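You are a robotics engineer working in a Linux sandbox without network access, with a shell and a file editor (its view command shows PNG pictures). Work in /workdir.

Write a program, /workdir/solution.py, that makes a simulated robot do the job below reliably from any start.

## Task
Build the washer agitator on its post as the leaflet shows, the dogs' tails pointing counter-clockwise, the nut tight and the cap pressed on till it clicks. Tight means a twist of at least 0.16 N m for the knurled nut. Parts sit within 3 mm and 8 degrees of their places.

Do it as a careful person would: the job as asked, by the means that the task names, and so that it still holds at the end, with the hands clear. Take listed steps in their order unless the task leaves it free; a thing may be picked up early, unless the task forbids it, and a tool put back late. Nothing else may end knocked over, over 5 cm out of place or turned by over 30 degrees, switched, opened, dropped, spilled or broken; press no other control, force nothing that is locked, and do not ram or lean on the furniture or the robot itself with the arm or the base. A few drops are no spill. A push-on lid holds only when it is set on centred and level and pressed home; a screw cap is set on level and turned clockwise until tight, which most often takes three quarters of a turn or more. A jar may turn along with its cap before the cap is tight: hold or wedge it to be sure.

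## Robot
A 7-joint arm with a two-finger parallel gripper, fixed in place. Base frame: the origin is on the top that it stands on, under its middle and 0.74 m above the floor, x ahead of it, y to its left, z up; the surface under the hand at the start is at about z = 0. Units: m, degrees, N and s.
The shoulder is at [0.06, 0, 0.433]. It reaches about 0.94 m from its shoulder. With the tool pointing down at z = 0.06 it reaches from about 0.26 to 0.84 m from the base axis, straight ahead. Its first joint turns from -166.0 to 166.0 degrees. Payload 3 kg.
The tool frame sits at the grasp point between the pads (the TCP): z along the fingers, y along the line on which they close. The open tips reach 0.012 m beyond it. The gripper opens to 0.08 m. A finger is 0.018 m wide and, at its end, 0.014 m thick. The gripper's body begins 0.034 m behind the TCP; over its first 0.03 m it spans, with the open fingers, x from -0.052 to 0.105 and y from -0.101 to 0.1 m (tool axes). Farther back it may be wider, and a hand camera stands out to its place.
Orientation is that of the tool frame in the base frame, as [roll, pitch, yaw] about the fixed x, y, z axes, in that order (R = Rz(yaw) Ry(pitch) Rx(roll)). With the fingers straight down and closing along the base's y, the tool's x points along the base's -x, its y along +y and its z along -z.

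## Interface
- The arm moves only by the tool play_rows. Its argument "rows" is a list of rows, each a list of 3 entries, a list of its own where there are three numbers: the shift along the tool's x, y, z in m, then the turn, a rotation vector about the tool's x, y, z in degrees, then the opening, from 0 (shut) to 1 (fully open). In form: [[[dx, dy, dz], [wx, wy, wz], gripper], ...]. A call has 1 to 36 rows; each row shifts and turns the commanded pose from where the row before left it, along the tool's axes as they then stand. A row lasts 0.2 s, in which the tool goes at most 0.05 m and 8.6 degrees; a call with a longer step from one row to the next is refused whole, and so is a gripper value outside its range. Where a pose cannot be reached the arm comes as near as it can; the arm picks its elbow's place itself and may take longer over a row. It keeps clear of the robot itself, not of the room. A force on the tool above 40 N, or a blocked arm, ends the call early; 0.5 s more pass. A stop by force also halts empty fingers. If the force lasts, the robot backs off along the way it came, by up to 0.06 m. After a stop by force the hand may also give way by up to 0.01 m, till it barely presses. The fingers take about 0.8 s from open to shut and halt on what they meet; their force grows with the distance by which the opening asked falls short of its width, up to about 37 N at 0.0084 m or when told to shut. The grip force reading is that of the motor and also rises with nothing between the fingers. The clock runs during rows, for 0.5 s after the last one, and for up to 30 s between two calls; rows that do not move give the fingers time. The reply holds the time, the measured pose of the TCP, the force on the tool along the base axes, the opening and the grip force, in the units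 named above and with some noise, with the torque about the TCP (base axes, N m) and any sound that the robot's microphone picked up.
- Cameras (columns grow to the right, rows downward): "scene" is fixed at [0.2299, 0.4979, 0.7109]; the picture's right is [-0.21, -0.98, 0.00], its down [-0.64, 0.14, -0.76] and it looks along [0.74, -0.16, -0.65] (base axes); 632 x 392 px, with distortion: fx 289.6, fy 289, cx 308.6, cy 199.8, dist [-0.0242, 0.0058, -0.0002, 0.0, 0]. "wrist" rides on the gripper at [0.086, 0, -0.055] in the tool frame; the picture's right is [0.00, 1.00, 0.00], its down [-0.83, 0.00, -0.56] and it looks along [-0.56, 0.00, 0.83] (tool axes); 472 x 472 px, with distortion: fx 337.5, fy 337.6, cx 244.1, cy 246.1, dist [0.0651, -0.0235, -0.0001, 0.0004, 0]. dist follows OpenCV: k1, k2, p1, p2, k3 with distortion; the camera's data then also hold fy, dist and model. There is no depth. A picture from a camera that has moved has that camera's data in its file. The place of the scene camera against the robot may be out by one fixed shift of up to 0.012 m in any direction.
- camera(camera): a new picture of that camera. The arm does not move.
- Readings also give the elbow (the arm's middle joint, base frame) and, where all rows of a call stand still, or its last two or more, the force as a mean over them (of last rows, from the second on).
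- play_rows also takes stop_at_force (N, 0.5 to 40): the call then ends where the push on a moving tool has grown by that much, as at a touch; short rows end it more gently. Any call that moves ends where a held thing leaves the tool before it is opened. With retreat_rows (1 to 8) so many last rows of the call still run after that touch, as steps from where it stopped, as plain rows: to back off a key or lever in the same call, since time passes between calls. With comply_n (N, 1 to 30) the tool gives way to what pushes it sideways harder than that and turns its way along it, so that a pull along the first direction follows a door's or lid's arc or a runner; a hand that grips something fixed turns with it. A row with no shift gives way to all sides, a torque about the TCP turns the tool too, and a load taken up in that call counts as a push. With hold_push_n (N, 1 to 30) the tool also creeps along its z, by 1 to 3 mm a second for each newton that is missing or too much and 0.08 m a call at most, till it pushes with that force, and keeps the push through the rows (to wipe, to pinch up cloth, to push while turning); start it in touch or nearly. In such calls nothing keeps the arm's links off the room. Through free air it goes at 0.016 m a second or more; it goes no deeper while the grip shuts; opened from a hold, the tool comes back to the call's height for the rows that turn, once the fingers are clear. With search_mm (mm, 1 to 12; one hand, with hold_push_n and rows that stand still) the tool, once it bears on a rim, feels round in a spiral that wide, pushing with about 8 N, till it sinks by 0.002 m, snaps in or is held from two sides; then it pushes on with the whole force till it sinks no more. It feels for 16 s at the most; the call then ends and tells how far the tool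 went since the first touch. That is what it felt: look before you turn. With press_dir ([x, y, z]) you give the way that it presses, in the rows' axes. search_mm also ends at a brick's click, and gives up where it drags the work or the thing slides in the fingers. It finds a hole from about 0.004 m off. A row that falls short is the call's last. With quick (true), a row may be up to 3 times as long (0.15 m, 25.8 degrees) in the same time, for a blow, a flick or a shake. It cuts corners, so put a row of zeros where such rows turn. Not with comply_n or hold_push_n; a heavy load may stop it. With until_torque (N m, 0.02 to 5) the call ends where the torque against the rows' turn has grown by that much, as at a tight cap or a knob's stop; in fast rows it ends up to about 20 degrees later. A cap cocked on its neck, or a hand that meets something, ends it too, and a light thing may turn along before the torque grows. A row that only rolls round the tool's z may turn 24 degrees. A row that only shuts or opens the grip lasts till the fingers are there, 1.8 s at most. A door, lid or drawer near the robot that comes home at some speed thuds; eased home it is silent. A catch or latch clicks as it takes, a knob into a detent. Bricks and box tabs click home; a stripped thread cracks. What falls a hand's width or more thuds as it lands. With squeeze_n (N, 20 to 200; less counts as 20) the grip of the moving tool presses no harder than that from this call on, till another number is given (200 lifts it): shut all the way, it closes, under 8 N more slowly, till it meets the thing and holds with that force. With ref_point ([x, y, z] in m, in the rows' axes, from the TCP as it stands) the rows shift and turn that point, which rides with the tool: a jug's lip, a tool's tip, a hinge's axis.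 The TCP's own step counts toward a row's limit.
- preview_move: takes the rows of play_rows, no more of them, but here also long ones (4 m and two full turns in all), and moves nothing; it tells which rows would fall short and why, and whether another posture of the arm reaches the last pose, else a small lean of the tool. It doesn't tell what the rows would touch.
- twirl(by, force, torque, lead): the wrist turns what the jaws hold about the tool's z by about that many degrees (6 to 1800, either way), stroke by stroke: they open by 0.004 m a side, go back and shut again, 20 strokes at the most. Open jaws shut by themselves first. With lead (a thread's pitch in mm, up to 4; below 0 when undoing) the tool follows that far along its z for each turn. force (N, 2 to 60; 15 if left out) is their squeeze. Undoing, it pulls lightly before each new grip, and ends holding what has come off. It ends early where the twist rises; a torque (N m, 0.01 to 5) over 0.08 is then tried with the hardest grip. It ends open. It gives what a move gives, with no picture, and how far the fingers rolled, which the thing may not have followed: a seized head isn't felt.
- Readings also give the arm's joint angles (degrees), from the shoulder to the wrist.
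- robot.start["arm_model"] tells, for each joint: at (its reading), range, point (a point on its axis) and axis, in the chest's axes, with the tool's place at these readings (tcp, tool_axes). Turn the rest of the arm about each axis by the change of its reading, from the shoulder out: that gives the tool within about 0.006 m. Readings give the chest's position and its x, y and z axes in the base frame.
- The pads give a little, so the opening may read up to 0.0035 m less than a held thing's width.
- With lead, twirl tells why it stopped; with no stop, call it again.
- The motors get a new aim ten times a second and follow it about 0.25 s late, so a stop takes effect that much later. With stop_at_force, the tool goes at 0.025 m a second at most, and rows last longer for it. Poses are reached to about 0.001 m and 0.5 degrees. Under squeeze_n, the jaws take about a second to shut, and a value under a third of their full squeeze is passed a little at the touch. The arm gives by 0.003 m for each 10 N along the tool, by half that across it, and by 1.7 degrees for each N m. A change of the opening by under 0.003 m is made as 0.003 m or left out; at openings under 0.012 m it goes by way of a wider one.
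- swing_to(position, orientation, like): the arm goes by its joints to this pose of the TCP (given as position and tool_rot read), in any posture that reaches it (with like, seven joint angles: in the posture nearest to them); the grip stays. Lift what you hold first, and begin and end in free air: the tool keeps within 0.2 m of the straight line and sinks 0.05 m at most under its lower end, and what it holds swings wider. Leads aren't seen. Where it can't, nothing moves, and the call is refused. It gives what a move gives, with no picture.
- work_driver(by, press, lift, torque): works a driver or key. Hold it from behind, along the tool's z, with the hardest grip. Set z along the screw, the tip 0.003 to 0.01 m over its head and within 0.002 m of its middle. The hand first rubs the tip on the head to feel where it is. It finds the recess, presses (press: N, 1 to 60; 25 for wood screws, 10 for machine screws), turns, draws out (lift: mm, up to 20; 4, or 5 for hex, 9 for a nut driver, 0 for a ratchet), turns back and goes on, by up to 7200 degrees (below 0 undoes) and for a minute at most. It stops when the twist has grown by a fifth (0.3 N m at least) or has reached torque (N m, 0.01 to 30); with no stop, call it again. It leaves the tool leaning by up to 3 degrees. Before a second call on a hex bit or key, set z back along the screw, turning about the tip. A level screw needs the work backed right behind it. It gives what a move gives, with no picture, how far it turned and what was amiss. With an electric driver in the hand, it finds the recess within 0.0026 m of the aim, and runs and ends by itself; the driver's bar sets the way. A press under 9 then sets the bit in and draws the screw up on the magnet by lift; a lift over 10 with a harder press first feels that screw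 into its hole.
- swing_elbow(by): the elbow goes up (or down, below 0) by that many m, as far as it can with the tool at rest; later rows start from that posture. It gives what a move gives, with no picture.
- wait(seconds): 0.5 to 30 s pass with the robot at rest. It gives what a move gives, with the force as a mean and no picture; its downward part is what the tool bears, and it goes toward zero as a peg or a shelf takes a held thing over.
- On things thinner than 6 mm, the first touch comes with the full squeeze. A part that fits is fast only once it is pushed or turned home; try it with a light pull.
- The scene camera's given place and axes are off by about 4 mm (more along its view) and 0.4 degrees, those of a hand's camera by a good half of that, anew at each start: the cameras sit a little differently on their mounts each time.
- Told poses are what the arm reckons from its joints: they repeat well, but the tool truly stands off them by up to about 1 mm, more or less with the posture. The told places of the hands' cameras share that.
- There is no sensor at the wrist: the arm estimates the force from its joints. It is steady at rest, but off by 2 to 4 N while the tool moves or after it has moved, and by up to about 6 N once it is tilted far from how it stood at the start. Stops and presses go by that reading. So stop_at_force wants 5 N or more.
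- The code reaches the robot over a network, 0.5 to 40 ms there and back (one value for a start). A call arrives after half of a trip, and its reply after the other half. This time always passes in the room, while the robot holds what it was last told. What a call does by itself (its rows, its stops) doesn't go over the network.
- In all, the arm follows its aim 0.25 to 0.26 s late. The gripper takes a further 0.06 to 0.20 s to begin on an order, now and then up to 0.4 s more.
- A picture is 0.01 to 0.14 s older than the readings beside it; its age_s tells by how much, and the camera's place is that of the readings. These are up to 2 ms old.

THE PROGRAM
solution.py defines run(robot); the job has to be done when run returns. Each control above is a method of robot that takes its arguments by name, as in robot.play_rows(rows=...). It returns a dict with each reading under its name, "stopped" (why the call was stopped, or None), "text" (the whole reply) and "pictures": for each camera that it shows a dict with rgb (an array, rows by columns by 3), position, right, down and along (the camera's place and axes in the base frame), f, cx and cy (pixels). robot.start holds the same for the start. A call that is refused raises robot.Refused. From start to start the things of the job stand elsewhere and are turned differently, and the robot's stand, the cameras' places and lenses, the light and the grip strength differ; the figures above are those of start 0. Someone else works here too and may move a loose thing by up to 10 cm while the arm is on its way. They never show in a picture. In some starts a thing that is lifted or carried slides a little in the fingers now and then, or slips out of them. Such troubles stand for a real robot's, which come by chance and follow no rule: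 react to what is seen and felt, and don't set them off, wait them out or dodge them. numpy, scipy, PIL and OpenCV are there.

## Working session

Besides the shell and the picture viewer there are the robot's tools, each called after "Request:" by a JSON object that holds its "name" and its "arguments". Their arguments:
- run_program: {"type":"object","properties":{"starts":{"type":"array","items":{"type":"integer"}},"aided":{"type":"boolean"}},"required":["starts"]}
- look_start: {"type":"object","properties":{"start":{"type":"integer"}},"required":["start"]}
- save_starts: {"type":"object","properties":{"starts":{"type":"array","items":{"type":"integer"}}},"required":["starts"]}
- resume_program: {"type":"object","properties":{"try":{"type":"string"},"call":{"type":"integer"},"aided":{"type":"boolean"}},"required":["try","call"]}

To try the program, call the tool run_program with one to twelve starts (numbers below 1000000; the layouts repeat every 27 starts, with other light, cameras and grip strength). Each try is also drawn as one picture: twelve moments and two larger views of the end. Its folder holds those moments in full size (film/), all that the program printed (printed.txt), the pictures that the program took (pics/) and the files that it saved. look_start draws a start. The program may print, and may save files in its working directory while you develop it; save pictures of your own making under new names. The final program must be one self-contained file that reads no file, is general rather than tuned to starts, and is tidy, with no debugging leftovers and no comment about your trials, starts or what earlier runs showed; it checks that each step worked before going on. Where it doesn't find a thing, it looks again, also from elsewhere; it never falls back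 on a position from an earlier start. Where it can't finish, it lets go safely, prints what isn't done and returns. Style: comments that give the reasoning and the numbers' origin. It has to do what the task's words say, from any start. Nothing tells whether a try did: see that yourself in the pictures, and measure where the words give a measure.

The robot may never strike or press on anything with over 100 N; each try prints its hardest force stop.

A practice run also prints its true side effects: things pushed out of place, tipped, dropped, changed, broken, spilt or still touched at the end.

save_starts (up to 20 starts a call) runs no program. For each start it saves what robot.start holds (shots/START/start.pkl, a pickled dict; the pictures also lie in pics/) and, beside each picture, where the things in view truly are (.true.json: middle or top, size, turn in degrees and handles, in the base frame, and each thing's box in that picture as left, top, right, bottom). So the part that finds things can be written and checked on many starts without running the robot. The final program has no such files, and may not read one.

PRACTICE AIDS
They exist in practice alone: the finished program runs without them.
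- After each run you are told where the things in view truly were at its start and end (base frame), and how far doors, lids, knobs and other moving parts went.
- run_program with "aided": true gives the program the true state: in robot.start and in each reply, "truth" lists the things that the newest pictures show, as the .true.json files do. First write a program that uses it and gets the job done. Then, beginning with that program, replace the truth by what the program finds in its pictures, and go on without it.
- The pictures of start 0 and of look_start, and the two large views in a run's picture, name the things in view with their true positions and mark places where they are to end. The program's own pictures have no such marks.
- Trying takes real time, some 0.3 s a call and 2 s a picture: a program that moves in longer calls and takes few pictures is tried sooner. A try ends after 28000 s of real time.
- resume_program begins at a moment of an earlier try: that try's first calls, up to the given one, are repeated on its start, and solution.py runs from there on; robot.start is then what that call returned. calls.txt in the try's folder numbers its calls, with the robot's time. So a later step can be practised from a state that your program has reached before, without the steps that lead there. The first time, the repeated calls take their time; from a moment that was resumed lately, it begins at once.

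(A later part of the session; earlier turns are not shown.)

```bash
cd /workdir; cat src/a_head.py src/b_arm.py
```

```text
"""Builds the washer agitator on its post, in the order of the leaflet:
bearing ring, ratchet cam, four dogs, dog keeper, spiral auger, knurled nut, cap.

The hand camera finds the base and the parts. Each part is looked at again just before it is
gripped, is measured in the hand together with the place it goes to, is lowered under a force
guard and is looked at once more after the hand has let go.

Lengths are in metres and angles in radians, unless a name or a comment says otherwise.
"""
import itertools
from dataclasses import dataclass
from functools import cached_property

import cv2
import numpy as np
from scipy.spatial import cKDTree
from scipy.spatial.transform import Rotation

UP = np.array([0.0, 0.0, 1.0])
DEG = np.pi / 180


class Trouble(Exception):
    """Something did not go as planned; the message says what."""


# ---------------------------------------------------------------------------------------------
# Geometry
# ---------------------------------------------------------------------------------------------

def level(angle):
    """The level unit vector(s) at this angle from the base's x axis."""
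    return np.stack([np.cos(angle), np.sin(angle), np.zeros_like(angle, dtype=float)], axis=-1)


def bearing(vector):
    return np.arctan2(vector[1], vector[0])


def wrap(angle, period=2 * np.pi):
    return (angle + period / 2) % period - period / 2


def turn(rotation_vector):
    return Rotation.from_rotvec(rotation_vector).as_matrix()


def turn_vector(matrix):
    return Rotation.from_matrix(matrix).as_rotvec()


def level_distance(a, b):
    return np.hypot(a[0] - b[0], a[1] - b[1])


def ramp(value, low, high):
    """0 at low, 1 at high, straight in between."""
    return np.clip((value - low) / (high - low), 0, 1)


@dataclass
class Pose:
    """A place p and axes R (as columns). a * b chains poses; a(points) maps points."""
    p: np.ndarray
    R: np.ndarray

    @staticmethod
    def upright(place, yaw=0.0):
        return Pose(np.array(place, float), turn(UP * yaw))

    def __mul__(self, other):
        return Pose(self.p + self.R @ other.p, self.R @ other.R)

    def __call__(self, points):
        return np.asarray(points, float) @ self.R.T + self.p

    def inverse(self):
        return Pose(-self.R.T @ self.p, self.R.T)

    def shifted(self, by):
        return Pose(self.p + by, self.R)

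    def raised(self, by):
        return self.shifted(UP * by)

    def at_height(self, z):
        return self.raised(z - self.p[2])

    @property
    def yaw(self):
        return bearing(self.R[:, 0])

    @property
    def lean(self):
        """The angle between the pose's z axis and the vertical."""
        return np.arccos(np.clip(self.R[2, 2], -1, 1))


def hand_axes(heading, tilt):
    """Tool axes with the fingers closing level. The camera's side of the hand faces `heading`;
    `tilt` leans the hand away from that side, which lifts the camera over the work."""
    ahead = level(heading)
    x = np.cos(tilt) * ahead + np.sin(tilt) * UP
    z = np.sin(tilt) * ahead - np.cos(tilt) * UP
    return np.column_stack([x, np.cross(z, x), z])


def heading_and_tilt(axes):
    return bearing(np.cross(UP, axes[:, 1])), np.arcsin(np.clip(axes[2, 0], -1, 1))


# ---------------------------------------------------------------------------------------------
# The arm: its joints, the room that it needs, and its moves
# ---------------------------------------------------------------------------------------------

FULL_OPENING = 0.08
UNSEEN_HEIGHT = 0.29  # until the table has been seen, the hand stays over its tallest thing, the leaflet


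class Kinematics:
    """The arm's model from robot.start, for many postures at once."""

    def __init__(self, start):
        model, chest = start["arm_model"], np.array(start["chest position"], float)
        self.at = np.radians(model["at"])
        self.low, self.high = np.radians(model["range"]).T
        self.points = np.array(model["point"]) + chest
        self.axes = np.array(model["axis"]) / np.linalg.norm(model["axis"], axis=1)[:, None]
        self.tool = Pose(np.array(model["tcp"]) + chest, turn(turn_vector(np.transpose(model["tool_axes"]))))
        self.shoulder = self.points[0]

    def forward(self, joints):
        """The TCP's places and axes, and each joint's point and axis."""
        R, p = np.tile(np.eye(3), (len(joints), 1, 1)), np.zeros((len(joints), 3))
        points, axes = [], []
        for point, axis, angle in zip(self.points, self.axes, (joints - self.at).T):
            points.append(p + R @ point)
            axes.append(R @ axis)
            R = R @ turn(angle[:, None] * axis)
            p = points[-1] - R @ point
        return p + R @ self.tool.p, R @ self.tool.R, np.stack(points, 1), np.stack(axes, 1)

    def azimuth(self, place):
        return bearing(place - self.shoulder)

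    def radius(self, place):
        return level_distance(place, self.shoulder)

    def solve(self, poses, seeds):
        """The posture nearest to each seed that reaches each pose, and its ease: 1 where it is far
        from the joints' limits and from losing a direction of motion, 0 where there is none."""
        places, axes = np.array([pose.p for pose in poses]), np.array([pose.R for pose in poses])
        joints = np.array(seeds, float)
        freedom = np.array([1, 1, 0.15, 1, 1, 1, 1])  # the third joint swings the elbow down: spare it
        for _ in range(30):
            p, R, points, directions = self.forward(joints)
            # 0.3 m for each radian makes turns and shifts comparable.
            error = np.hstack([places - p, 0.3 * turn_vector(axes @ R.transpose(0, 2, 1))])
            slopes = np.concatenate([np.cross(directions, p[:, None] - points), 0.3 * directions], 2)
            spared = slopes * freedom[:, None]
            step = freedom * (spared @ np.linalg.solve(spared.transpose(0, 2, 1) @ spared + 2e-5 * np.eye(6),
                                                       error[..., None]))[..., 0]
            step *= np.minimum(1, 0.4 / np.maximum(np.abs(step).max(axis=1, keepdims=True), 1e-9))
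            joints = np.clip(joints + step, self.low, self.high)
        slack = np.minimum(joints - self.low, self.high - joints).min(axis=1)
        weakest = np.linalg.svd(slopes, compute_uv=False)[:, -1]
        ease = np.minimum(ramp(slack, 1 * DEG, 15 * DEG), ramp(weakest, 0.015, 0.06))
        return joints, ease * (np.linalg.norm(error, axis=1) < 3e-4)

    def seeds(self, pose):
        """Rough elbow-up postures for a pose: the forearm unrolled, and rolled either way."""
        azimuth, middle = self.azimuth(pose.p), (self.low[6] + self.high[6]) / 2
        # The last joint stands at 0 with the camera toward the robot; a rolled forearm takes a share of its turn.
        roll = azimuth + np.pi - heading_and_tilt(pose.R)[0]
        return [[azimuth, 25 * DEG, 0, 110 * DEG, forearm, 35 * DEG, middle + wrap(roll - 0.9 * forearm - middle)]
                for forearm in (0, 80 * DEG, -80 * DEG)]


def hand_boxes(opening):
    """The hand as boxes (pose in the tool frame, half sizes), from its given spans and from side views."""
    def box(middle, half, pitch=0.0):
        return Pose(np.array(middle), turn([0, pitch * DEG, 0])), np.array(half)

    boxes = [box((0, 0, -0.067), (0.019, 0.102, 0.033)),  # body
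             box((0, 0, -0.120), (0.042, 0.042, 0.035)),  # flange
             box((-0.041, 0, -0.062), (0.012, 0.018, 0.020)),  # block on the side without the camera
             box((0.089, 0, -0.064), (0.016, 0.016, 0.012), -34),  # camera
             box((0.050, 0, -0.085), (0.030, 0.006, 0.006), -22)]  # its bracket
    for side in (-1, 1):
        boxes += [box((0, side * (opening / 2 + 0.007), 0.001), (0.009, 0.007, 0.011)),
                  box((0, side * (opening / 2 + 0.017), -0.022), (0.011, 0.011, 0.012))]
    return boxes


BOX_CORNERS = np.array([(x, y, z) for x in (-1, 1) for y in (-1, 1) for z in (-1, 1)])


def cylinder_points(radius, low, high, spacing=0.008):
    """Points on the wall and the top of an upright cylinder."""
    rings = [(radius, z) for z in np.linspace(low, high, 2 + int((high - low) / spacing))]
    rings += [(r, high) for r in np.arange(0, radius, spacing * 1.5)]
    return np.vstack([level(np.linspace(0, 2 * np.pi, 4 + int(2 * np.pi * r / spacing), endpoint=False)) * r + UP * z
                      for r, z in rings])


def sheet_points(corner, side_a, side_b, spacing):
    a, b = (np.linspace(0, 1, 2 + int(np.linalg.norm(side) / spacing))[:, None] * side for side in (side_a, side_b))
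    return (np.asarray(corner) + a[:, None] + b[None]).reshape(-1, 3)


class Room:
    """What the arm must keep clear of: named clouds of points, a floor, and the wall behind the table."""

    def __init__(self, kinematics):
        self.kinematics = kinematics
        self.floor = UNSEEN_HEIGHT
        self.wall = None  # a point on it and its normal, toward the robot
        # The robot's own stand, as the hand camera shows it: a plate over the table, and the first links.
        plate = [sheet_points((-0.20, -0.145, z), (0.355, 0, 0), (0, 0.36, 0), 0.018) for z in (0.07, 0.10)]
        self.clouds = {"stand": np.vstack(plate + [cylinder_points(0.08, 0.10, 0.40, 0.03) + kinematics.shoulder * [1, 1, 0]])}

    def clearance(self, poses, joints, opening, skip=(), load=()):
        """For each pose, the least distance of the hand, the forearm and the load from anything.
        The load is a list of cylinders in the tool frame. It and the fingers may come down to the floor."""
        points = np.vstack([cloud for name, cloud in self.clouds.items() if name not in skip])
        boxes = hand_boxes(opening)
        corners = np.vstack([frame(BOX_CORNERS * half) for frame, half in boxes[:5]])
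        links = self.kinematics.forward(np.asarray(joints))[2]
        result = []
        for pose, link in zip(poses, links):
            near = pose.inverse()(points[np.linalg.norm(points - pose([0, 0, -0.05]), axis=1) < 0.2])
            gaps = [0.1, pose(corners)[:, 2].min() - self.floor]
            for frame, half in boxes:
                gaps.append(np.linalg.norm(np.maximum(np.abs(frame.inverse()(near)) - half, 0), axis=1).min(initial=1))
            for frame, radius, low, high in load:
                x, y, z = frame.inverse()(near).T
                gaps.append(np.hypot(np.maximum(np.hypot(x, y) - radius, 0), z - np.clip(z, low, high)).min(initial=1))
            # The wrist and the forearm as capsules, with the links' radii.
            back, wrist, elbow = pose([0, 0, -0.24]), link[5], link[3]
            for a, b, radius in ((pose([0, 0, -0.16]), back, 0.052), (link[6], wrist, 0.06), (wrist, elbow, 0.065)):
                share = np.clip((points - a) @ (b - a) / np.sum((b - a) ** 2), 0, 1)
                gaps.append(np.linalg.norm(points - a - share[:, None] * (b - a), axis=1).min() - radius)
            if self.wall is not None:
                point, normal = self.wall
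                gaps.append(((pose(corners) - point) @ normal).min())
                gaps.append(((np.array([back, wrist, elbow]) - point) @ normal).min() - 0.07)
            result.append(min(gaps))
        return np.array(result)


def between(a, b, step, angle=7 * DEG):
    """Poses from just after a up to b, at most `step` and `angle` apart."""
    swing = turn_vector(b.R @ a.R.T)
    count = int(np.ceil(max(np.linalg.norm(b.p - a.p) / step, np.linalg.norm(swing) / angle, 1e-6)))
    return [Pose(a.p + (b.p - a.p) * k / count, turn(swing * k / count) @ a.R) for k in range(1, count + 1)]


@dataclass
class Approach:
    """Poses that the hand goes through in straight lines, from a free one in to the work."""
    poses: list
    cost: float = 0.0
    joints: np.ndarray = None  # the posture at the first pose, once it is planned
    label: object = None


class Arm:
    """The robot with its last readings. Rows count from the commanded pose, so that is kept as `aim`."""

    def __init__(self, robot):
        self.robot = robot
        self.kinematics = Kinematics(robot.start)
        self.room = Room(self.kinematics)
        self.read(robot.start)
        self.aim = self.pose
        self.asked_opening = FULL_OPENING
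        self.load = ()
        self.hub = None  # a high pose and its posture from which the whole table can be reached
        self.told_mount = self.kinematics.tool.inverse() * Picture(robot.start["pictures"]["wrist"]).camera
        self.mount = self.told_mount

    def read(self, reply):
        self.reply = reply
        self.pose = Pose(np.array(reply["position"], float),
                         Rotation.from_euler("xyz", reply["tool_rot"], degrees=True).as_matrix())
        self.joints = np.radians(reply["joint angles"])
        self.opening = reply["opening"]
        self.force = np.array(reply["wrist_force"], float)
        return reply

    def look(self):
        return Picture(self.robot.camera(camera="wrist")["pictures"]["wrist"], self.mount, self.told_mount, self.opening)

    def play(self, poses, **options):
        """One row for each pose. Gives the reason for a stop, or None."""
        for first in range(0, len(poses), 36):
            rows = []
            for pose in poses[first:first + 36]:
                step = self.aim.inverse() * pose
                rows.append([step.p.tolist(), np.degrees(turn_vector(step.R)).tolist(), self.asked_opening / FULL_OPENING])
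                self.aim = pose
            stopped = self.read(self.robot.play_rows(rows=rows, **options))["stopped"]
            if stopped or "hold_push_n" in options:
                self.aim = self.pose
            if stopped:
                return stopped
        return None

    def move(self, *goals, step=0.02, **options):
        """Straight moves through free air, ending at rest."""
        poses = [self.aim]
        for goal in goals:
            poses += between(poses[-1], goal, step)
        self.check_arrival(self.play(poses[1:] + poses[-1:] * 2, **options))

    def check_arrival(self, stopped):
        off = self.aim.inverse() * self.pose
        miss, twist = np.linalg.norm(off.p), np.linalg.norm(turn_vector(off.R))
        if miss > 0.0015 or twist > 1 * DEG:  # more than the arm's own scatter: the aim has been lost
            self.aim = self.pose
        if stopped or miss > 0.005 or twist > 3 * DEG:
            raise Trouble(f"a move was cut short ({stopped or 'out of reach'})")

    def set_opening(self, opening, **options):
        self.asked_opening = opening
        self.play([self.aim], **options)

    def swing(self, goal, joints):
        try:
            self.read(self.robot.swing_to(position=goal.p.tolist(), like=np.degrees(joints).tolist(),
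                                          orientation=Rotation.from_matrix(goal.R).as_euler("xyz", degrees=True).tolist()))
        except self.robot.Refused as refusal:
            raise Trouble(f"a swing was refused ({refusal})") from refusal
        self.aim = goal
        self.check_arrival(self.reply["stopped"])

    def choose(self, approaches, opening, skip=()):
        """The approach that is easiest for the arm and clearest of other things, or None."""
        kin = self.kinematics
        tries = [(approach, seed) for approach in approaches for seed in kin.seeds(approach.poses[0])]
        if not tries:
            return None
        postures, ease = [[seed for _, seed in tries]], 1.0
        for stage in range(len(approaches[0].poses)):
            joints, stage_ease = kin.solve([approach.poses[stage] for approach, _ in tries], postures[-1])
            if stage:  # a posture that changes much on the short way in is near a flip of the wrist
                stage_ease = stage_ease * ramp(-np.abs(joints - postures[-1]).max(axis=1), -50 * DEG, -25 * DEG)
            postures.append(joints)
            ease = np.minimum(ease, stage_ease)
        postures = np.stack(postures[1:], axis=1)
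        first = postures[:, 0]
        costs = (np.array([approach.cost for approach, _ in tries]) + 3 * (1 - ease) + 0.3 * first[:, 4] ** 2
                 + 3 * np.abs(first[:, 2]) + 0.1 * np.abs(first - self.joints).max(axis=1))
        best = None
        for k in np.argsort(costs):
            if best is not None and costs[k] > best.cost:
                break
            if ease[k] <= 0:
                continue
            approach = tries[k][0]
            poses, joints = approach.poses[:1], [first[k]]
            for stage, goal in enumerate(approach.poses[1:]):
                leg = between(poses[-1], goal, 0.02)
                poses = poses + leg
                joints += list(np.linspace(*postures[k, stage:stage + 2], len(leg) + 1)[1:])
            gap = self.room.clearance(poses, joints, opening, skip).min()
            cost = costs[k] + 3 * ramp(-gap, -0.012, -0.003)
            if gap > 0.003 and (best is None or cost < best.cost):
                best = Approach(approach.poses, cost, first[k], approach.label)
        return best

    def least_gap(self, first, last):
        """How near the arm and its load come to anything between two postures."""
        joints = np.linspace(first, last, 2 + int(np.abs(last - first).max() / (2 * DEG)))
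        poses = [Pose(p, R) for p, R in zip(*self.kinematics.forward(joints)[:2])]
        lowest = [pose.p[2] - 0.015 for pose in poses]
        lowest += [(pose * frame).p[2] - radius * np.sin((pose * frame).lean) for pose in poses for frame, radius, _, _ in self.load[:1]]
        gaps = self.room.clearance(poses, joints, max(self.opening, self.asked_opening), load=self.load)
        return min(gaps.min(), min(lowest) - self.room.floor)

    def route(self, goal, goal_joints):
        """Up, across by the joints, and down: the lowest such way that is clear, as the two high
        poses and the postures at them; or None."""
        kin, start = self.kinematics, self.aim
        lowest = min(start.p[2], goal.p[2])
        for height in [lowest] + [z for z in (0.10, 0.14, 0.18, 0.22, 0.27, 0.33, 0.42) if z > lowest]:
            a, b = (pose.at_height(max(height, pose.p[2])) for pose in (start, goal))
            (first, last), ease = kin.solve([a, b], [self.joints, goal_joints])
            if any(ease[k] <= 0 and end.p[2] < height for k, end in enumerate((start, goal))):
                continue
            # The straight legs are known to a millimetre; the swing only as well as the arm's model.
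            legs = ((first, last, 0.018), (self.joints, first, 0.002), (last, goal_joints, 0.002))
            if all(self.least_gap(p, q) > margin for p, q, margin in legs):
                return a, b, first, last
        return None

    def swing_along(self, first, last, goal):
        """swing_to refuses a way that bulges by 0.2 m or sinks by 0.05 m, so a long one goes in halves."""
        joints = np.linspace(first, last, 9)
        places, axes = self.kinematics.forward(joints)[:2]
        bulge = np.linalg.norm(places - np.linspace(places[0], places[-1], 9), axis=1).max()
        if bulge > 0.12 or places[:, 2].min() < places[[0, -1], 2].min() - 0.03:
            self.swing_along(first, joints[4], Pose(places[4], axes[4]))
            self.swing_along(joints[4], last, goal)
        else:
            self.swing(goal, last)

    def travel(self, approach):
        """Goes to the first pose of a planned approach; by way of the hub if there is no direct way."""
        goal = (approach.poses[0], approach.joints)
        direct = self.route(*goal)
        for pose, joints in [goal] if direct or self.hub is None else [self.hub, goal]:
            way = direct or self.route(pose, joints)
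            if way is None:
                raise Trouble("there is no clear way for the arm")
            a, b, first, last = way
            if a.p[2] > self.aim.p[2]:
                self.move(a)
            self.swing_along(first, last, b)
            if b.p[2] > pose.p[2]:
                self.move(pose)
```

```bash
cd /workdir; cat src/c_picture.py src/d_fit.py src/e_parts.py
```

```text
# ---------------------------------------------------------------------------------------------
# Pictures, and the coarse search for things on the table
# ---------------------------------------------------------------------------------------------

class Picture:
    """One picture with its lens and its camera's pose (x right, y down, z along the view)."""

    def __init__(self, data, mount=None, told_mount=None, opening=None):
        self.rgb = np.asarray(data["rgb"], np.float32)
        self.focal = np.array([data["f"], data.get("fy", data["f"])], float)
        self.middle = np.array([data["cx"], data["cy"]], float)
        self.dist = np.array(data.get("dist", np.zeros(5)), float)
        axes = turn(turn_vector(np.column_stack([data["right"], data["down"], data["along"]])))
        self.camera = Pose(np.array(data["position"], float), axes)
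        self.usable = np.ones(self.rgb.shape[:2], np.float32)
        self.tool = None
        if mount is not None:
            # The camera's told pose has more digits than the tool's, so the tool's comes from it.
            self.tool = self.camera * told_mount.inverse()
            self.camera = self.tool * mount
            self.hide_fingers(opening)

    def project(self, points, camera=None):
        """Pixels of points in the base frame. What is behind or far beside the view lands outside."""
        camera = camera or self.camera
        seen = (points - camera.p) @ camera.R
        depth = np.maximum(seen[..., 2], 1e-6)
        x, y = np.clip(seen[..., 0] / depth, -1.5, 1.5), np.clip(seen[..., 1] / depth, -1.5, 1.5)
        k1, k2, p1, p2, k3 = self.dist
        r2 = x * x + y * y
        scale = 1 + r2 * (k1 + r2 * (k2 + r2 * k3))
        u = x * scale + 2 * p1 * x * y + p2 * (r2 + 2 * x * x)
        v = y * scale + p1 * (r2 + 2 * y * y) + 2 * p2 * x * y
        return np.stack([u, v], axis=-1) * self.focal + self.middle

    def sample(self, image, points):
        """The values of a picture-sized image at a 2-D array of points; 0 outside the picture."""
        pixels = self.project(points).astype(np.float32)
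        return cv2.remap(image, pixels[..., 0], pixels[..., 1], cv2.INTER_LINEAR)

    def hide(self, corners, margin=2):
        """Marks the outline of a convex body as unusable."""
        hull = cv2.convexHull(np.round(self.project(corners)).astype(np.int32))
        cv2.fillConvexPoly(self.usable, hull, 0)
        cv2.polylines(self.usable, [hull], True, 0, 2 * margin + 1)

    def hide_fingers(self, opening):
        for side in (-1, 1):
            for block in FINGER_BLOCKS:
                corners = [(x, side * (opening / 2 + y), z)
                           for half, inner, outer, z in block for x in (-half, half) for y in (inner, outer)]
                self.hide(self.tool(corners))

    @cached_property
    def gradients(self):
        """The change per pixel, rightward and downward, of the colours on a nearly logarithmic scale."""
        image = 2 * np.log(cv2.GaussianBlur(self.rgb, (0, 0), 0.7) + 60)
        return [cv2.Scharr(image, -1, *axis, scale=1 / 32) for axis in ((1, 0), (0, 1))]

    @cached_property
    def classes(self):
        """Soft masks by colour. They use log ratios against the table's own colour, so that neither
        shade nor the camera's warm or cool cast changes them much."""
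        red, green, blue = cv2.split(np.log(cv2.GaussianBlur(self.rgb, (0, 0), 0.7) + 8))
        greenness, warmth, light = green - (red + blue) / 2, red - blue, (red + green + blue) / 3
        # The table's greenness is about 0.13; grey, white and blue parts stay under 0.05.
        likely = (greenness > 0.07) & (greenness < 0.25) & (warmth > -0.05) & (warmth < 0.5) & (light > 3.5)
        if likely.sum() < 500:
            likely[:] = True
        warmer, lighter = warmth - np.median(warmth[likely]), light - np.median(light[likely])
        is_green = ramp(greenness, 0.035, 0.075)
        is_blue = ramp(-warmer, 0.15, 0.3) * ramp(blue - green, -0.08, 0.0)
        is_yellow = ramp(warmer, 0.15, 0.35) * ramp(greenness, 0.08, 0.14) * ramp(lighter, -0.6, -0.3)
        is_table = is_green * (1 - is_blue) * (1 - is_yellow) * (1 - ramp(lighter, 0.45, 0.65) * ramp(red - green, -0.03, 0))
        other = (1 - is_table) * (1 - is_blue)
        black = ramp(-lighter, 0.9, 1.4)
        classes = {
            "table": is_table * (1 - black), "blue": is_blue, "yellow": is_yellow,
            "white": other * ramp(lighter, 0.0, 0.25),
            "dark": np.maximum(other * ramp(-lighter, -0.25, 0.0), black * (1 - is_blue)),
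        }
        classes["not blue"] = 1 - is_blue
        classes["not white"] = 1 - classes["white"]
        classes["not table"] = 1 - classes["table"]
        return classes


# A finger as two blocks, each given by two sections (half width in x, inner and outer y from the
# pad's face, z), in the tool frame: the padded tip, and the shank that slants out to the body.
FINGER_BLOCKS = (((0.0095, 0.0, 0.015, 0.0125), (0.0095, 0.0, 0.015, -0.010)),
                 ((0.0095, 0.006, 0.017, -0.006), (0.011, 0.010, 0.028, -0.034)))

def table_grid(middle, half, cell):
    steps = np.arange(-round(half / cell), round(half / cell) + 1) * cell
    return np.dstack([*np.meshgrid(middle[0] + steps, middle[1] + steps), np.zeros((len(steps),) * 2)])


def score_map(pictures, looks, middle, half):
    """How much each place in a square on the table looks like a round thing, as a mean over the
    pictures that show it. `looks` lists rings about the thing's axis (colour class, inner radius,
    outer radius, height, weight); the score is the product of their shares, each to its weight."""
    reach = max(outer for _, _, outer, _, _ in looks)
    cell = max(0.002, reach / 20)
    places, border = table_grid(middle, half + reach, cell), slice(round(reach / cell), -round(reach / cell))
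    total, weight = np.zeros(places.shape[:2]), np.zeros(places.shape[:2])
    for picture in pictures:
        score, shown = 1.0, 1.0
        for name, inner, outer, height, power in looks:
            size = np.arange(-np.ceil(outer / cell), np.ceil(outer / cell) + 1) * cell
            radius = np.hypot(*np.meshgrid(size, size))
            kernel = ((radius >= inner) & (radius <= outer)).astype(np.float32)
            layers = picture.sample(np.dstack([picture.usable, picture.usable * picture.classes[name]]), places + UP * height)
            usable, matching = cv2.split(cv2.filter2D(layers, -1, kernel / kernel.sum(), borderType=cv2.BORDER_CONSTANT))
            score = score * np.clip(matching / np.maximum(usable, 1e-3), 0, 1) ** power
            shown = shown * ramp(usable, 0.5, 0.9)
        # Near and steep views count most.
        offset = picture.camera.p - places
        quality = shown * (offset[..., 2] / np.sum(offset ** 2, axis=-1)) ** 2
        total += quality * score
        weight += quality
    return places[border, border], (total / (weight + 0.05))[border, border]


def best_places(places, score, count, apart):
    """Up to `count` (score, place) peaks that lie at least `apart` from each other."""
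    score, peaks = score.copy(), []
    for _ in range(count):
        best = np.unravel_index(np.argmax(score), score.shape)
        distance = np.linalg.norm(places - places[best], axis=-1)
        top = (distance < apart / 2) * np.maximum(score - 0.8 * score[best], 0)
        if top.sum() <= 0:
            break
        peaks.append((float(score[best]), np.tensordot(top, places, 2) / top.sum()))
        score[distance < apart] = 0
    return peaks


# ---------------------------------------------------------------------------------------------
# Exact poses: a model's edges are laid on the edges in the picture
# ---------------------------------------------------------------------------------------------

@dataclass
class Edges:
    """Points on a body's edges with the way that each edge runs. A point with a `facing` is the
    foot of a wall and shows only from that side."""
    points: np.ndarray
    along: np.ndarray
    facing: np.ndarray

    def __add__(self, other):
        return Edges(*(np.vstack(pair) for pair in zip(vars(self).values(), vars(other).values())))

    def __getitem__(self, which):
        return Edges(self.points[which], self.along[which], self.facing[which])

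    def placed(self, pose):
        return Edges(pose(self.points), self.along @ pose.R.T, self.facing @ pose.R.T)

    def fourfold(self):
        return sum((self.placed(Pose.upright([0, 0, 0], k * 90 * DEG)) for k in (1, 2, 3)), self)


def circle(radius, z, count, foot=False, span=(0, 360), middle=(0, 0)):
    angles = (span[0] + (np.arange(count) + 0.5) / count * (span[1] - span[0])) * DEG
    return Edges(level(angles) * radius + [*middle, z], level(angles + 90 * DEG), level(angles) * foot)


def lines(corners, z, count, foot=False):
    """The straight edges through these corners (counter-clockwise), `count` points on each."""
    corners = np.array([[x, y, z] for x, y in corners])
    share = 0.1 + 0.8 * (np.arange(count)[:, None] + 0.5) / count
    points = np.vstack([a + share * (b - a) for a, b in zip(corners, corners[1:])])
    along = np.repeat(np.diff(corners, axis=0), count, axis=0)
    along /= np.linalg.norm(along, axis=1)[:, None]
    return Edges(points, along, np.cross(along, UP) * foot)


def in_sight(picture, pose, edges, blockers):
    """Which edge points the camera can see. Blockers are upright cylinders (pose, radius, from z, to z)."""
    points = pose(edges.points)
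    to_camera = picture.camera.p - points
    to_camera /= np.linalg.norm(to_camera, axis=1)[:, None]
    shown = ~edges.facing.any(axis=1) | (np.sum(edges.facing @ pose.R.T * to_camera, axis=1) > 0.1)
    shown &= picture.sample(picture.usable, points[None])[0] > 0.99
    for frame, radius, low, high in blockers:
        start, way = frame.inverse()(points), to_camera @ frame.R
        enter, leave = (np.maximum((z - start[:, 2]) / np.maximum(way[:, 2], 1e-3), 0.0) for z in (low, high))
        nearest = -np.sum(start[:, :2] * way[:, :2], axis=1) / np.maximum(np.sum(way[:, :2] ** 2, axis=1), 1e-9)
        miss = np.linalg.norm(start[:, :2] + np.clip(nearest, enter, leave)[:, None] * way[:, :2], axis=1)
        shown &= (miss > radius) | (leave < 0.001)
    return shown


def pixels_and_normals(picture, pose, edges, camera=None):
    pixels = picture.project(pose(edges.points), camera)
    way = picture.project(pose(edges.points + 1e-4 * edges.along), camera) - pixels
    way /= np.maximum(np.linalg.norm(way, axis=1), 1e-9)[:, None]
    return pixels, np.column_stack([way[:, 1], -way[:, 0]])


def contrast_across(picture, pixels, normals):
    """How fast the colour changes along the normals, for a 2-D array of pixels."""
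    pixels = pixels.astype(np.float32)
    right, down = (cv2.remap(image, pixels[..., 0], pixels[..., 1], cv2.INTER_CUBIC) for image in picture.gradients)
    return np.linalg.norm(right * normals[..., :1] + down * normals[..., 1:], axis=-1)


def nearest_edges(picture, pixels, normals, reach):
    """For each pixel, the offset along its normal to the best edge within `reach` pixels, and a weight."""
    offsets = np.arange(-reach - 0.5, reach + 0.6, 0.5)
    contrast = contrast_across(picture, pixels[:, None] + offsets[None, :, None] * normals[:, None], normals[:, None])
    before, here, after = contrast[:, :-2], contrast[:, 1:-1], contrast[:, 2:]
    merit = ((here >= before) & (here > after)) * np.sqrt(here) * np.exp(-0.5 * (offsets[1:-1] / (0.7 * reach)) ** 2)
    rows, best = np.arange(len(pixels)), np.argmax(merit, axis=1)
    before, here, after = before[rows, best], here[rows, best], after[rows, best]
    fine = 0.25 * (before - after) / np.minimum(before - 2 * here + after, -1e-6)
    return offsets[1:-1][best] + np.clip(fine, -0.5, 0.5), (merit[rows, best] > 0) * ramp(here, *EDGE_CONTRAST)


# Colour change per pixel at which an edge begins to count and counts fully; grain stays below it.
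EDGE_CONTRAST = (0.06, 0.22)


def fit_edges(pictures, edges, blockers, poses_for, sigmas, start=None, reaches=(3, 2, 2)):
    """Finds the numbers x for which poses_for(x), a (camera, body) pose for each picture, lays the
    edges best. x is expected within `sigmas` of zero. Gives x and the share of edges that match."""
    sigmas = np.asarray(sigmas, float)
    x = np.zeros(len(sigmas)) if start is None else start
    for reach in reaches:
        found = []
        for picture, (camera, pose) in zip(pictures, poses_for(x)):
            shown = edges[in_sight(picture, pose, edges, blockers(pose))]
            if len(shown.points) < 8:
                return x, 0.0
            pixels, normals = pixels_and_normals(picture, pose, shown, camera)
            offsets, weights = nearest_edges(picture, pixels, normals, reach)
            found.append((shown.points, pixels + offsets[:, None] * normals, normals, weights))
        weights = np.concatenate([item[3] for item in found])

        def misses(values):
            return np.concatenate([np.sum((picture.project(pose(points), camera) - targets) * normals, axis=1)
                                   for picture, (camera, pose), (points, targets, normals, _)
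                                   in zip(pictures, poses_for(values), found)])

        for _ in range(4):
            miss = misses(x)
            slopes = np.column_stack([(misses(x + step) - miss) / 1e-2 for step in np.diag(sigmas) * 1e-2])
            trust = weights / (1 + (miss / (0.25 * reach)) ** 2) ** 2
            x = x - sigmas * np.linalg.solve(slopes.T @ (slopes * trust[:, None]) + np.eye(len(x)),
                                             slopes.T @ (trust * miss) + x / sigmas)
    return x, float(np.mean((np.abs(misses(x)) < 1.0) * ramp(weights, 0, 0.3)))


def locate(picture, kind, guess, ranges, others=(), frame=None):
    """The pose of a thing near a guess, and the share of its edges that match there. `ranges` says
    how far the guess may be off: three shifts along, and three turns about, the axes of `frame`
    (the guess itself if none is given). `others` are things that may hide it."""
    frame, ranges = frame or guess, np.asarray(ranges, float)
    inside = frame.inverse() * guess
    hidden_by = [blocker for thing in others for blocker in thing.kind.blockers(thing.pose)]

    def pose_at(x):
        return frame * Pose(x[:3], turn(x[3:])) * inside

    def blockers(pose):
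        return hidden_by + kind.blockers(pose)

    # First a grid, in steps that move the edges by about 1.5 pixels, or coarser if that is too many.
    shown = kind.edges[in_sight(picture, guess, kind.edges, hidden_by if ranges[5] > 0.5 else blockers(guess))]
    if len(shown.points) < 8:
        return guess, 0.0
    shown = shown[::1 + len(shown.points) // 90].placed(inside)
    pixel = np.linalg.norm(picture.camera.p - guess.p) / picture.focal[0]
    steps = 1.5 * pixel * np.array([1, 1, 1, 3 / kind.radius, 3 / kind.radius, 1.5 / kind.radius])
    while np.prod(2 * (ranges // steps) + 1) > 15000:
        steps *= 1.1
    grid = np.array(list(itertools.product(*(np.arange(-count, count + 1) * step for count, step in zip(ranges // steps, steps)))))
    axes, places = frame.R @ turn(grid[:, 3:]), frame(grid[:, :3])
    pixels, ahead = (picture.project(points @ axes.transpose(0, 2, 1) + places[:, None])
                     for points in (shown.points, shown.points + 1e-4 * shown.along))
    normals = (ahead - pixels)[..., ::-1] * [1, -1]
    normals /= np.maximum(np.linalg.norm(normals, axis=-1, keepdims=True), 1e-9)
    scores = np.mean(np.tanh(contrast_across(picture, pixels, normals) / 0.3), axis=1)
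    start = grid[np.argmax(scores - 0.02 * np.sum((grid / ranges) ** 2, axis=1))]
    x, match = fit_edges([picture], kind.edges, blockers, lambda x: [(picture.camera, pose_at(x))], ranges / 2, start)
    return pose_at(x), match


# ---------------------------------------------------------------------------------------------
# The parts. Their sizes were measured from pictures taken from several sides, good to about
# 0.3 mm. A part's frame lies at its foot, on its bore.
# ---------------------------------------------------------------------------------------------

@dataclass(eq=False)
class Kind:
    name: str
    edges: Edges
    solids: tuple  # upright cylinders that make up its bulk: (radius, from z, to z[, x, y])
    looks: tuple  # for score_map
    period: float = 0.0  # the turn after which it looks the same; 0 if it is round
    width: float = 0.0  # between the pads
    finger_floor: float = 0.0  # the fingers must stay above this height over its foot
    seat: float = 0.0  # the height of its foot over the table when it is in its place
    entries: tuple = ()  # the heights of its foot at which it meets something that fits closely
    tilts: tuple = ()  # the hand's tilts (degrees) with which it can be brought to its place, best first

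    @cached_property
    def radius(self):
        return max(radius + np.linalg.norm(middle) for radius, _, _, *middle in self.solids)

    @cached_property
    def height(self):
        return max(solid[2] for solid in self.solids)

    def cylinders(self, pose):
        return [(pose * Pose.upright([*(middle or (0, 0)), 0]), radius, low, high) for radius, low, high, *middle in self.solids]

    def blockers(self, pose):
        """The solids, made a little slimmer and lower so that they don't hide their own edges."""
        return [(frame, radius - 0.0004, low, high - 0.0002) for frame, radius, low, high in self.cylinders(pose)]


@dataclass(eq=False)
class Thing:
    kind: Kind
    pose: Pose

    def cloud(self):
        return np.vstack([frame(cylinder_points(*size)) for frame, *size in self.kind.cylinders(self.pose)])


POST_TIP = 0.142
PIN = np.array([0.028, 0.0, 0.004])  # the foot of a tall pin in the cam's frame; there are four, a quarter turn apart

BASE = Kind(
    "base", period=90 * DEG,
    edges=lines([(0.085, -0.085), (0.085, 0.085)], 0.004, 18).fourfold() + circle(0.076, 0.009, 48) + circle(0.049, 0.050, 48),
    solids=((0.076, 0, 0.009), (0.049, 0, 0.050), (0.012, 0.050, 0.059), (0.007, 0.059, 0.087), (0.005, 0.087, POST_TIP)),
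    looks=(("white", 0.0, 0.045, 0.050, 1), ("not table", 0.065, 0.082, 0.004, 2), ("table", 0.125, 0.150, 0.0, 2)))

# The first three go far down the post. The hand's body is 0.034 m behind the TCP and 0.019 m thick
# to either side, so it passes the 0.005 m post only when tilted by 40 degrees or more.
RING = Kind(
    "bearing ring", width=0.054, seat=0.050, entries=(0.059,), tilts=(44,),
    edges=circle(0.027, 0.010, 48) + circle(0.0126, 0.010, 32) + circle(0.027, 0, 32, foot=True),
    solids=((0.027, 0, 0.010),),
    looks=(("dark", 0.014, 0.025, 0.010, 3), ("table", 0.034, 0.043, 0.005, 1)))

CAM = Kind(
    "ratchet cam", period=90 * DEG, width=0.023, finger_floor=0.016, seat=0.060, entries=(0.087,), tilts=(44,),
    edges=circle(0.040, 0.004, 48) + circle(0.0115, 0.034, 24)
    + (lines([(0.0063, -0.0063), (0.0063, 0.0063)], 0.034, 4)  # the square bore
       + lines([(0.0263, 0.0067), (0.0338, 0.0067), (0.030, 0.020), (0.0263, 0.0067)], 0.004, 4)  # a white arrow
       + circle(0.0024, 0.016, 6, middle=PIN[:2])).fourfold(),
    solids=((0.040, 0, 0.004), (0.0115, 0.004, 0.034), *((0.0024, 0.004, 0.016, *0.028 * level(k * 90 * DEG)[:2]) for k in range(4))),
    looks=(("blue", 0.012, 0.027, 0.004, 1), ("blue", 0.032, 0.038, 0.004, 2), ("not blue", 0.045, 0.053, 0.004, 2),
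           ("table", 0.047, 0.057, 0.0, 0.5)))

# A dog's tail points along its y axis and its teeth face its x axis. On the pin at the cam's +x,
# turned like the cam, its tail lies over the white arrow and points counter-clockwise. It is gripped
# end to end, since no finger fits between it and the hub.
DOG = Kind(
    "ratchet dog", period=360 * DEG, width=0.027, seat=0.064, entries=(0.076,), tilts=(35, 22, 10),
    edges=circle(0.0028, 0.012, 16) + circle(0.0064, 0.012, 14, span=(170, 360))
    + lines([(0.0064, 0), (0.0064, 0.0085)], 0.012, 5) + lines([(0.0042, 0.0206), (0.0006, 0.0206)], 0.012, 2)
    + lines([(0.0060, 0.0113), (0.0068, 0.0138)], 0.012, 1) + lines([(0.0053, 0.0146), (0.0058, 0.0174)], 0.012, 1)
    + lines([(0.0006, 0.0206), (-0.0029, 0.0088), (-0.0061, 0.0020)], 0.012, 7),
    solids=((0.0064, 0, 0.012), (0.0045, 0, 0.012, 0.0018, 0.009), (0.003, 0, 0.012, 0.0025, 0.017)),
    looks=(("yellow", 0.0, 0.006, 0.010, 1), ("table", 0.020, 0.028, 0.005, 1.5)))
DOG_MIDDLE = np.array([0.001, 0.0071, 0.0])  # halfway between its ends

KEEPER = Kind(
    "dog keeper", width=0.036, finger_floor=0.003, seat=0.076, entries=(0.094,), tilts=(44,),
    edges=circle(0.039, 0.003, 48) + circle(0.018, 0.015, 28) + circle(0.0119, 0.015, 28),
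    solids=((0.039, 0, 0.003), (0.018, 0.003, 0.015)),
    looks=(("white", 0.021, 0.036, 0.003, 2), ("not white", 0.0, 0.008, 0.015, 1), ("table", 0.044, 0.054, 0.0, 1)))

AUGER = Kind(
    "spiral auger", width=0.054, finger_floor=0.055, seat=0.050, entries=(0.069,), tilts=(20, 35, 0, 48),
    edges=circle(0.0051, 0.0755, 24) + circle(0.0213, 0.0815, 24) + circle(0.0235, 0.0815, 36)
    + circle(0.027, 0.075, 24, foot=True) + circle(0.046, 0.050, 40),
    solids=((0.060, 0, 0.030), (0.046, 0.030, 0.050), (0.027, 0.050, 0.075)),
    looks=(("white", 0.008, 0.042, 0.065, 2), ("not table", 0.0, 0.045, 0.060, 2), ("table", 0.072, 0.085, 0.035, 1)))

# The nut ends 6 mm deep in the auger's recess, so it is gripped by its upper half; it is turned
# about the tool's z, so the hand must be upright.
NUT = Kind(
    "knurled nut", width=0.027, finger_floor=0.008, seat=0.1255, entries=(), tilts=(0,),
    edges=circle(0.0135, 0.020, 32) + circle(0.0066, 0.020, 20) + circle(0.0039, 0.020, 14) + circle(0.0135, 0, 24, foot=True),
    solids=((0.0135, 0, 0.020),),
    looks=(("dark", 0.007, 0.012, 0.016, 2), ("table", 0.022, 0.030, 0.010, 2)))

CAP = Kind(
    "cap", width=0.055, finger_floor=0.004, seat=0.125, entries=(0.132,), tilts=(0, 20, 35, 48),
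    edges=circle(0.0275, 0.0235, 56) + circle(0.0277, 0, 48, foot=True),
    solids=((0.0275, 0, 0.0235), (0.015, 0.0235, 0.031)),
    looks=(("blue", 0.0, 0.025, 0.025, 2), ("not blue", 0.035, 0.042, 0.016, 2), ("table", 0.042, 0.052, 0.010, 0.5)))

STEPS = (RING, CAM, DOG, DOG, DOG, DOG, KEEPER, AUGER, NUT, CAP)  # the leaflet's order
```

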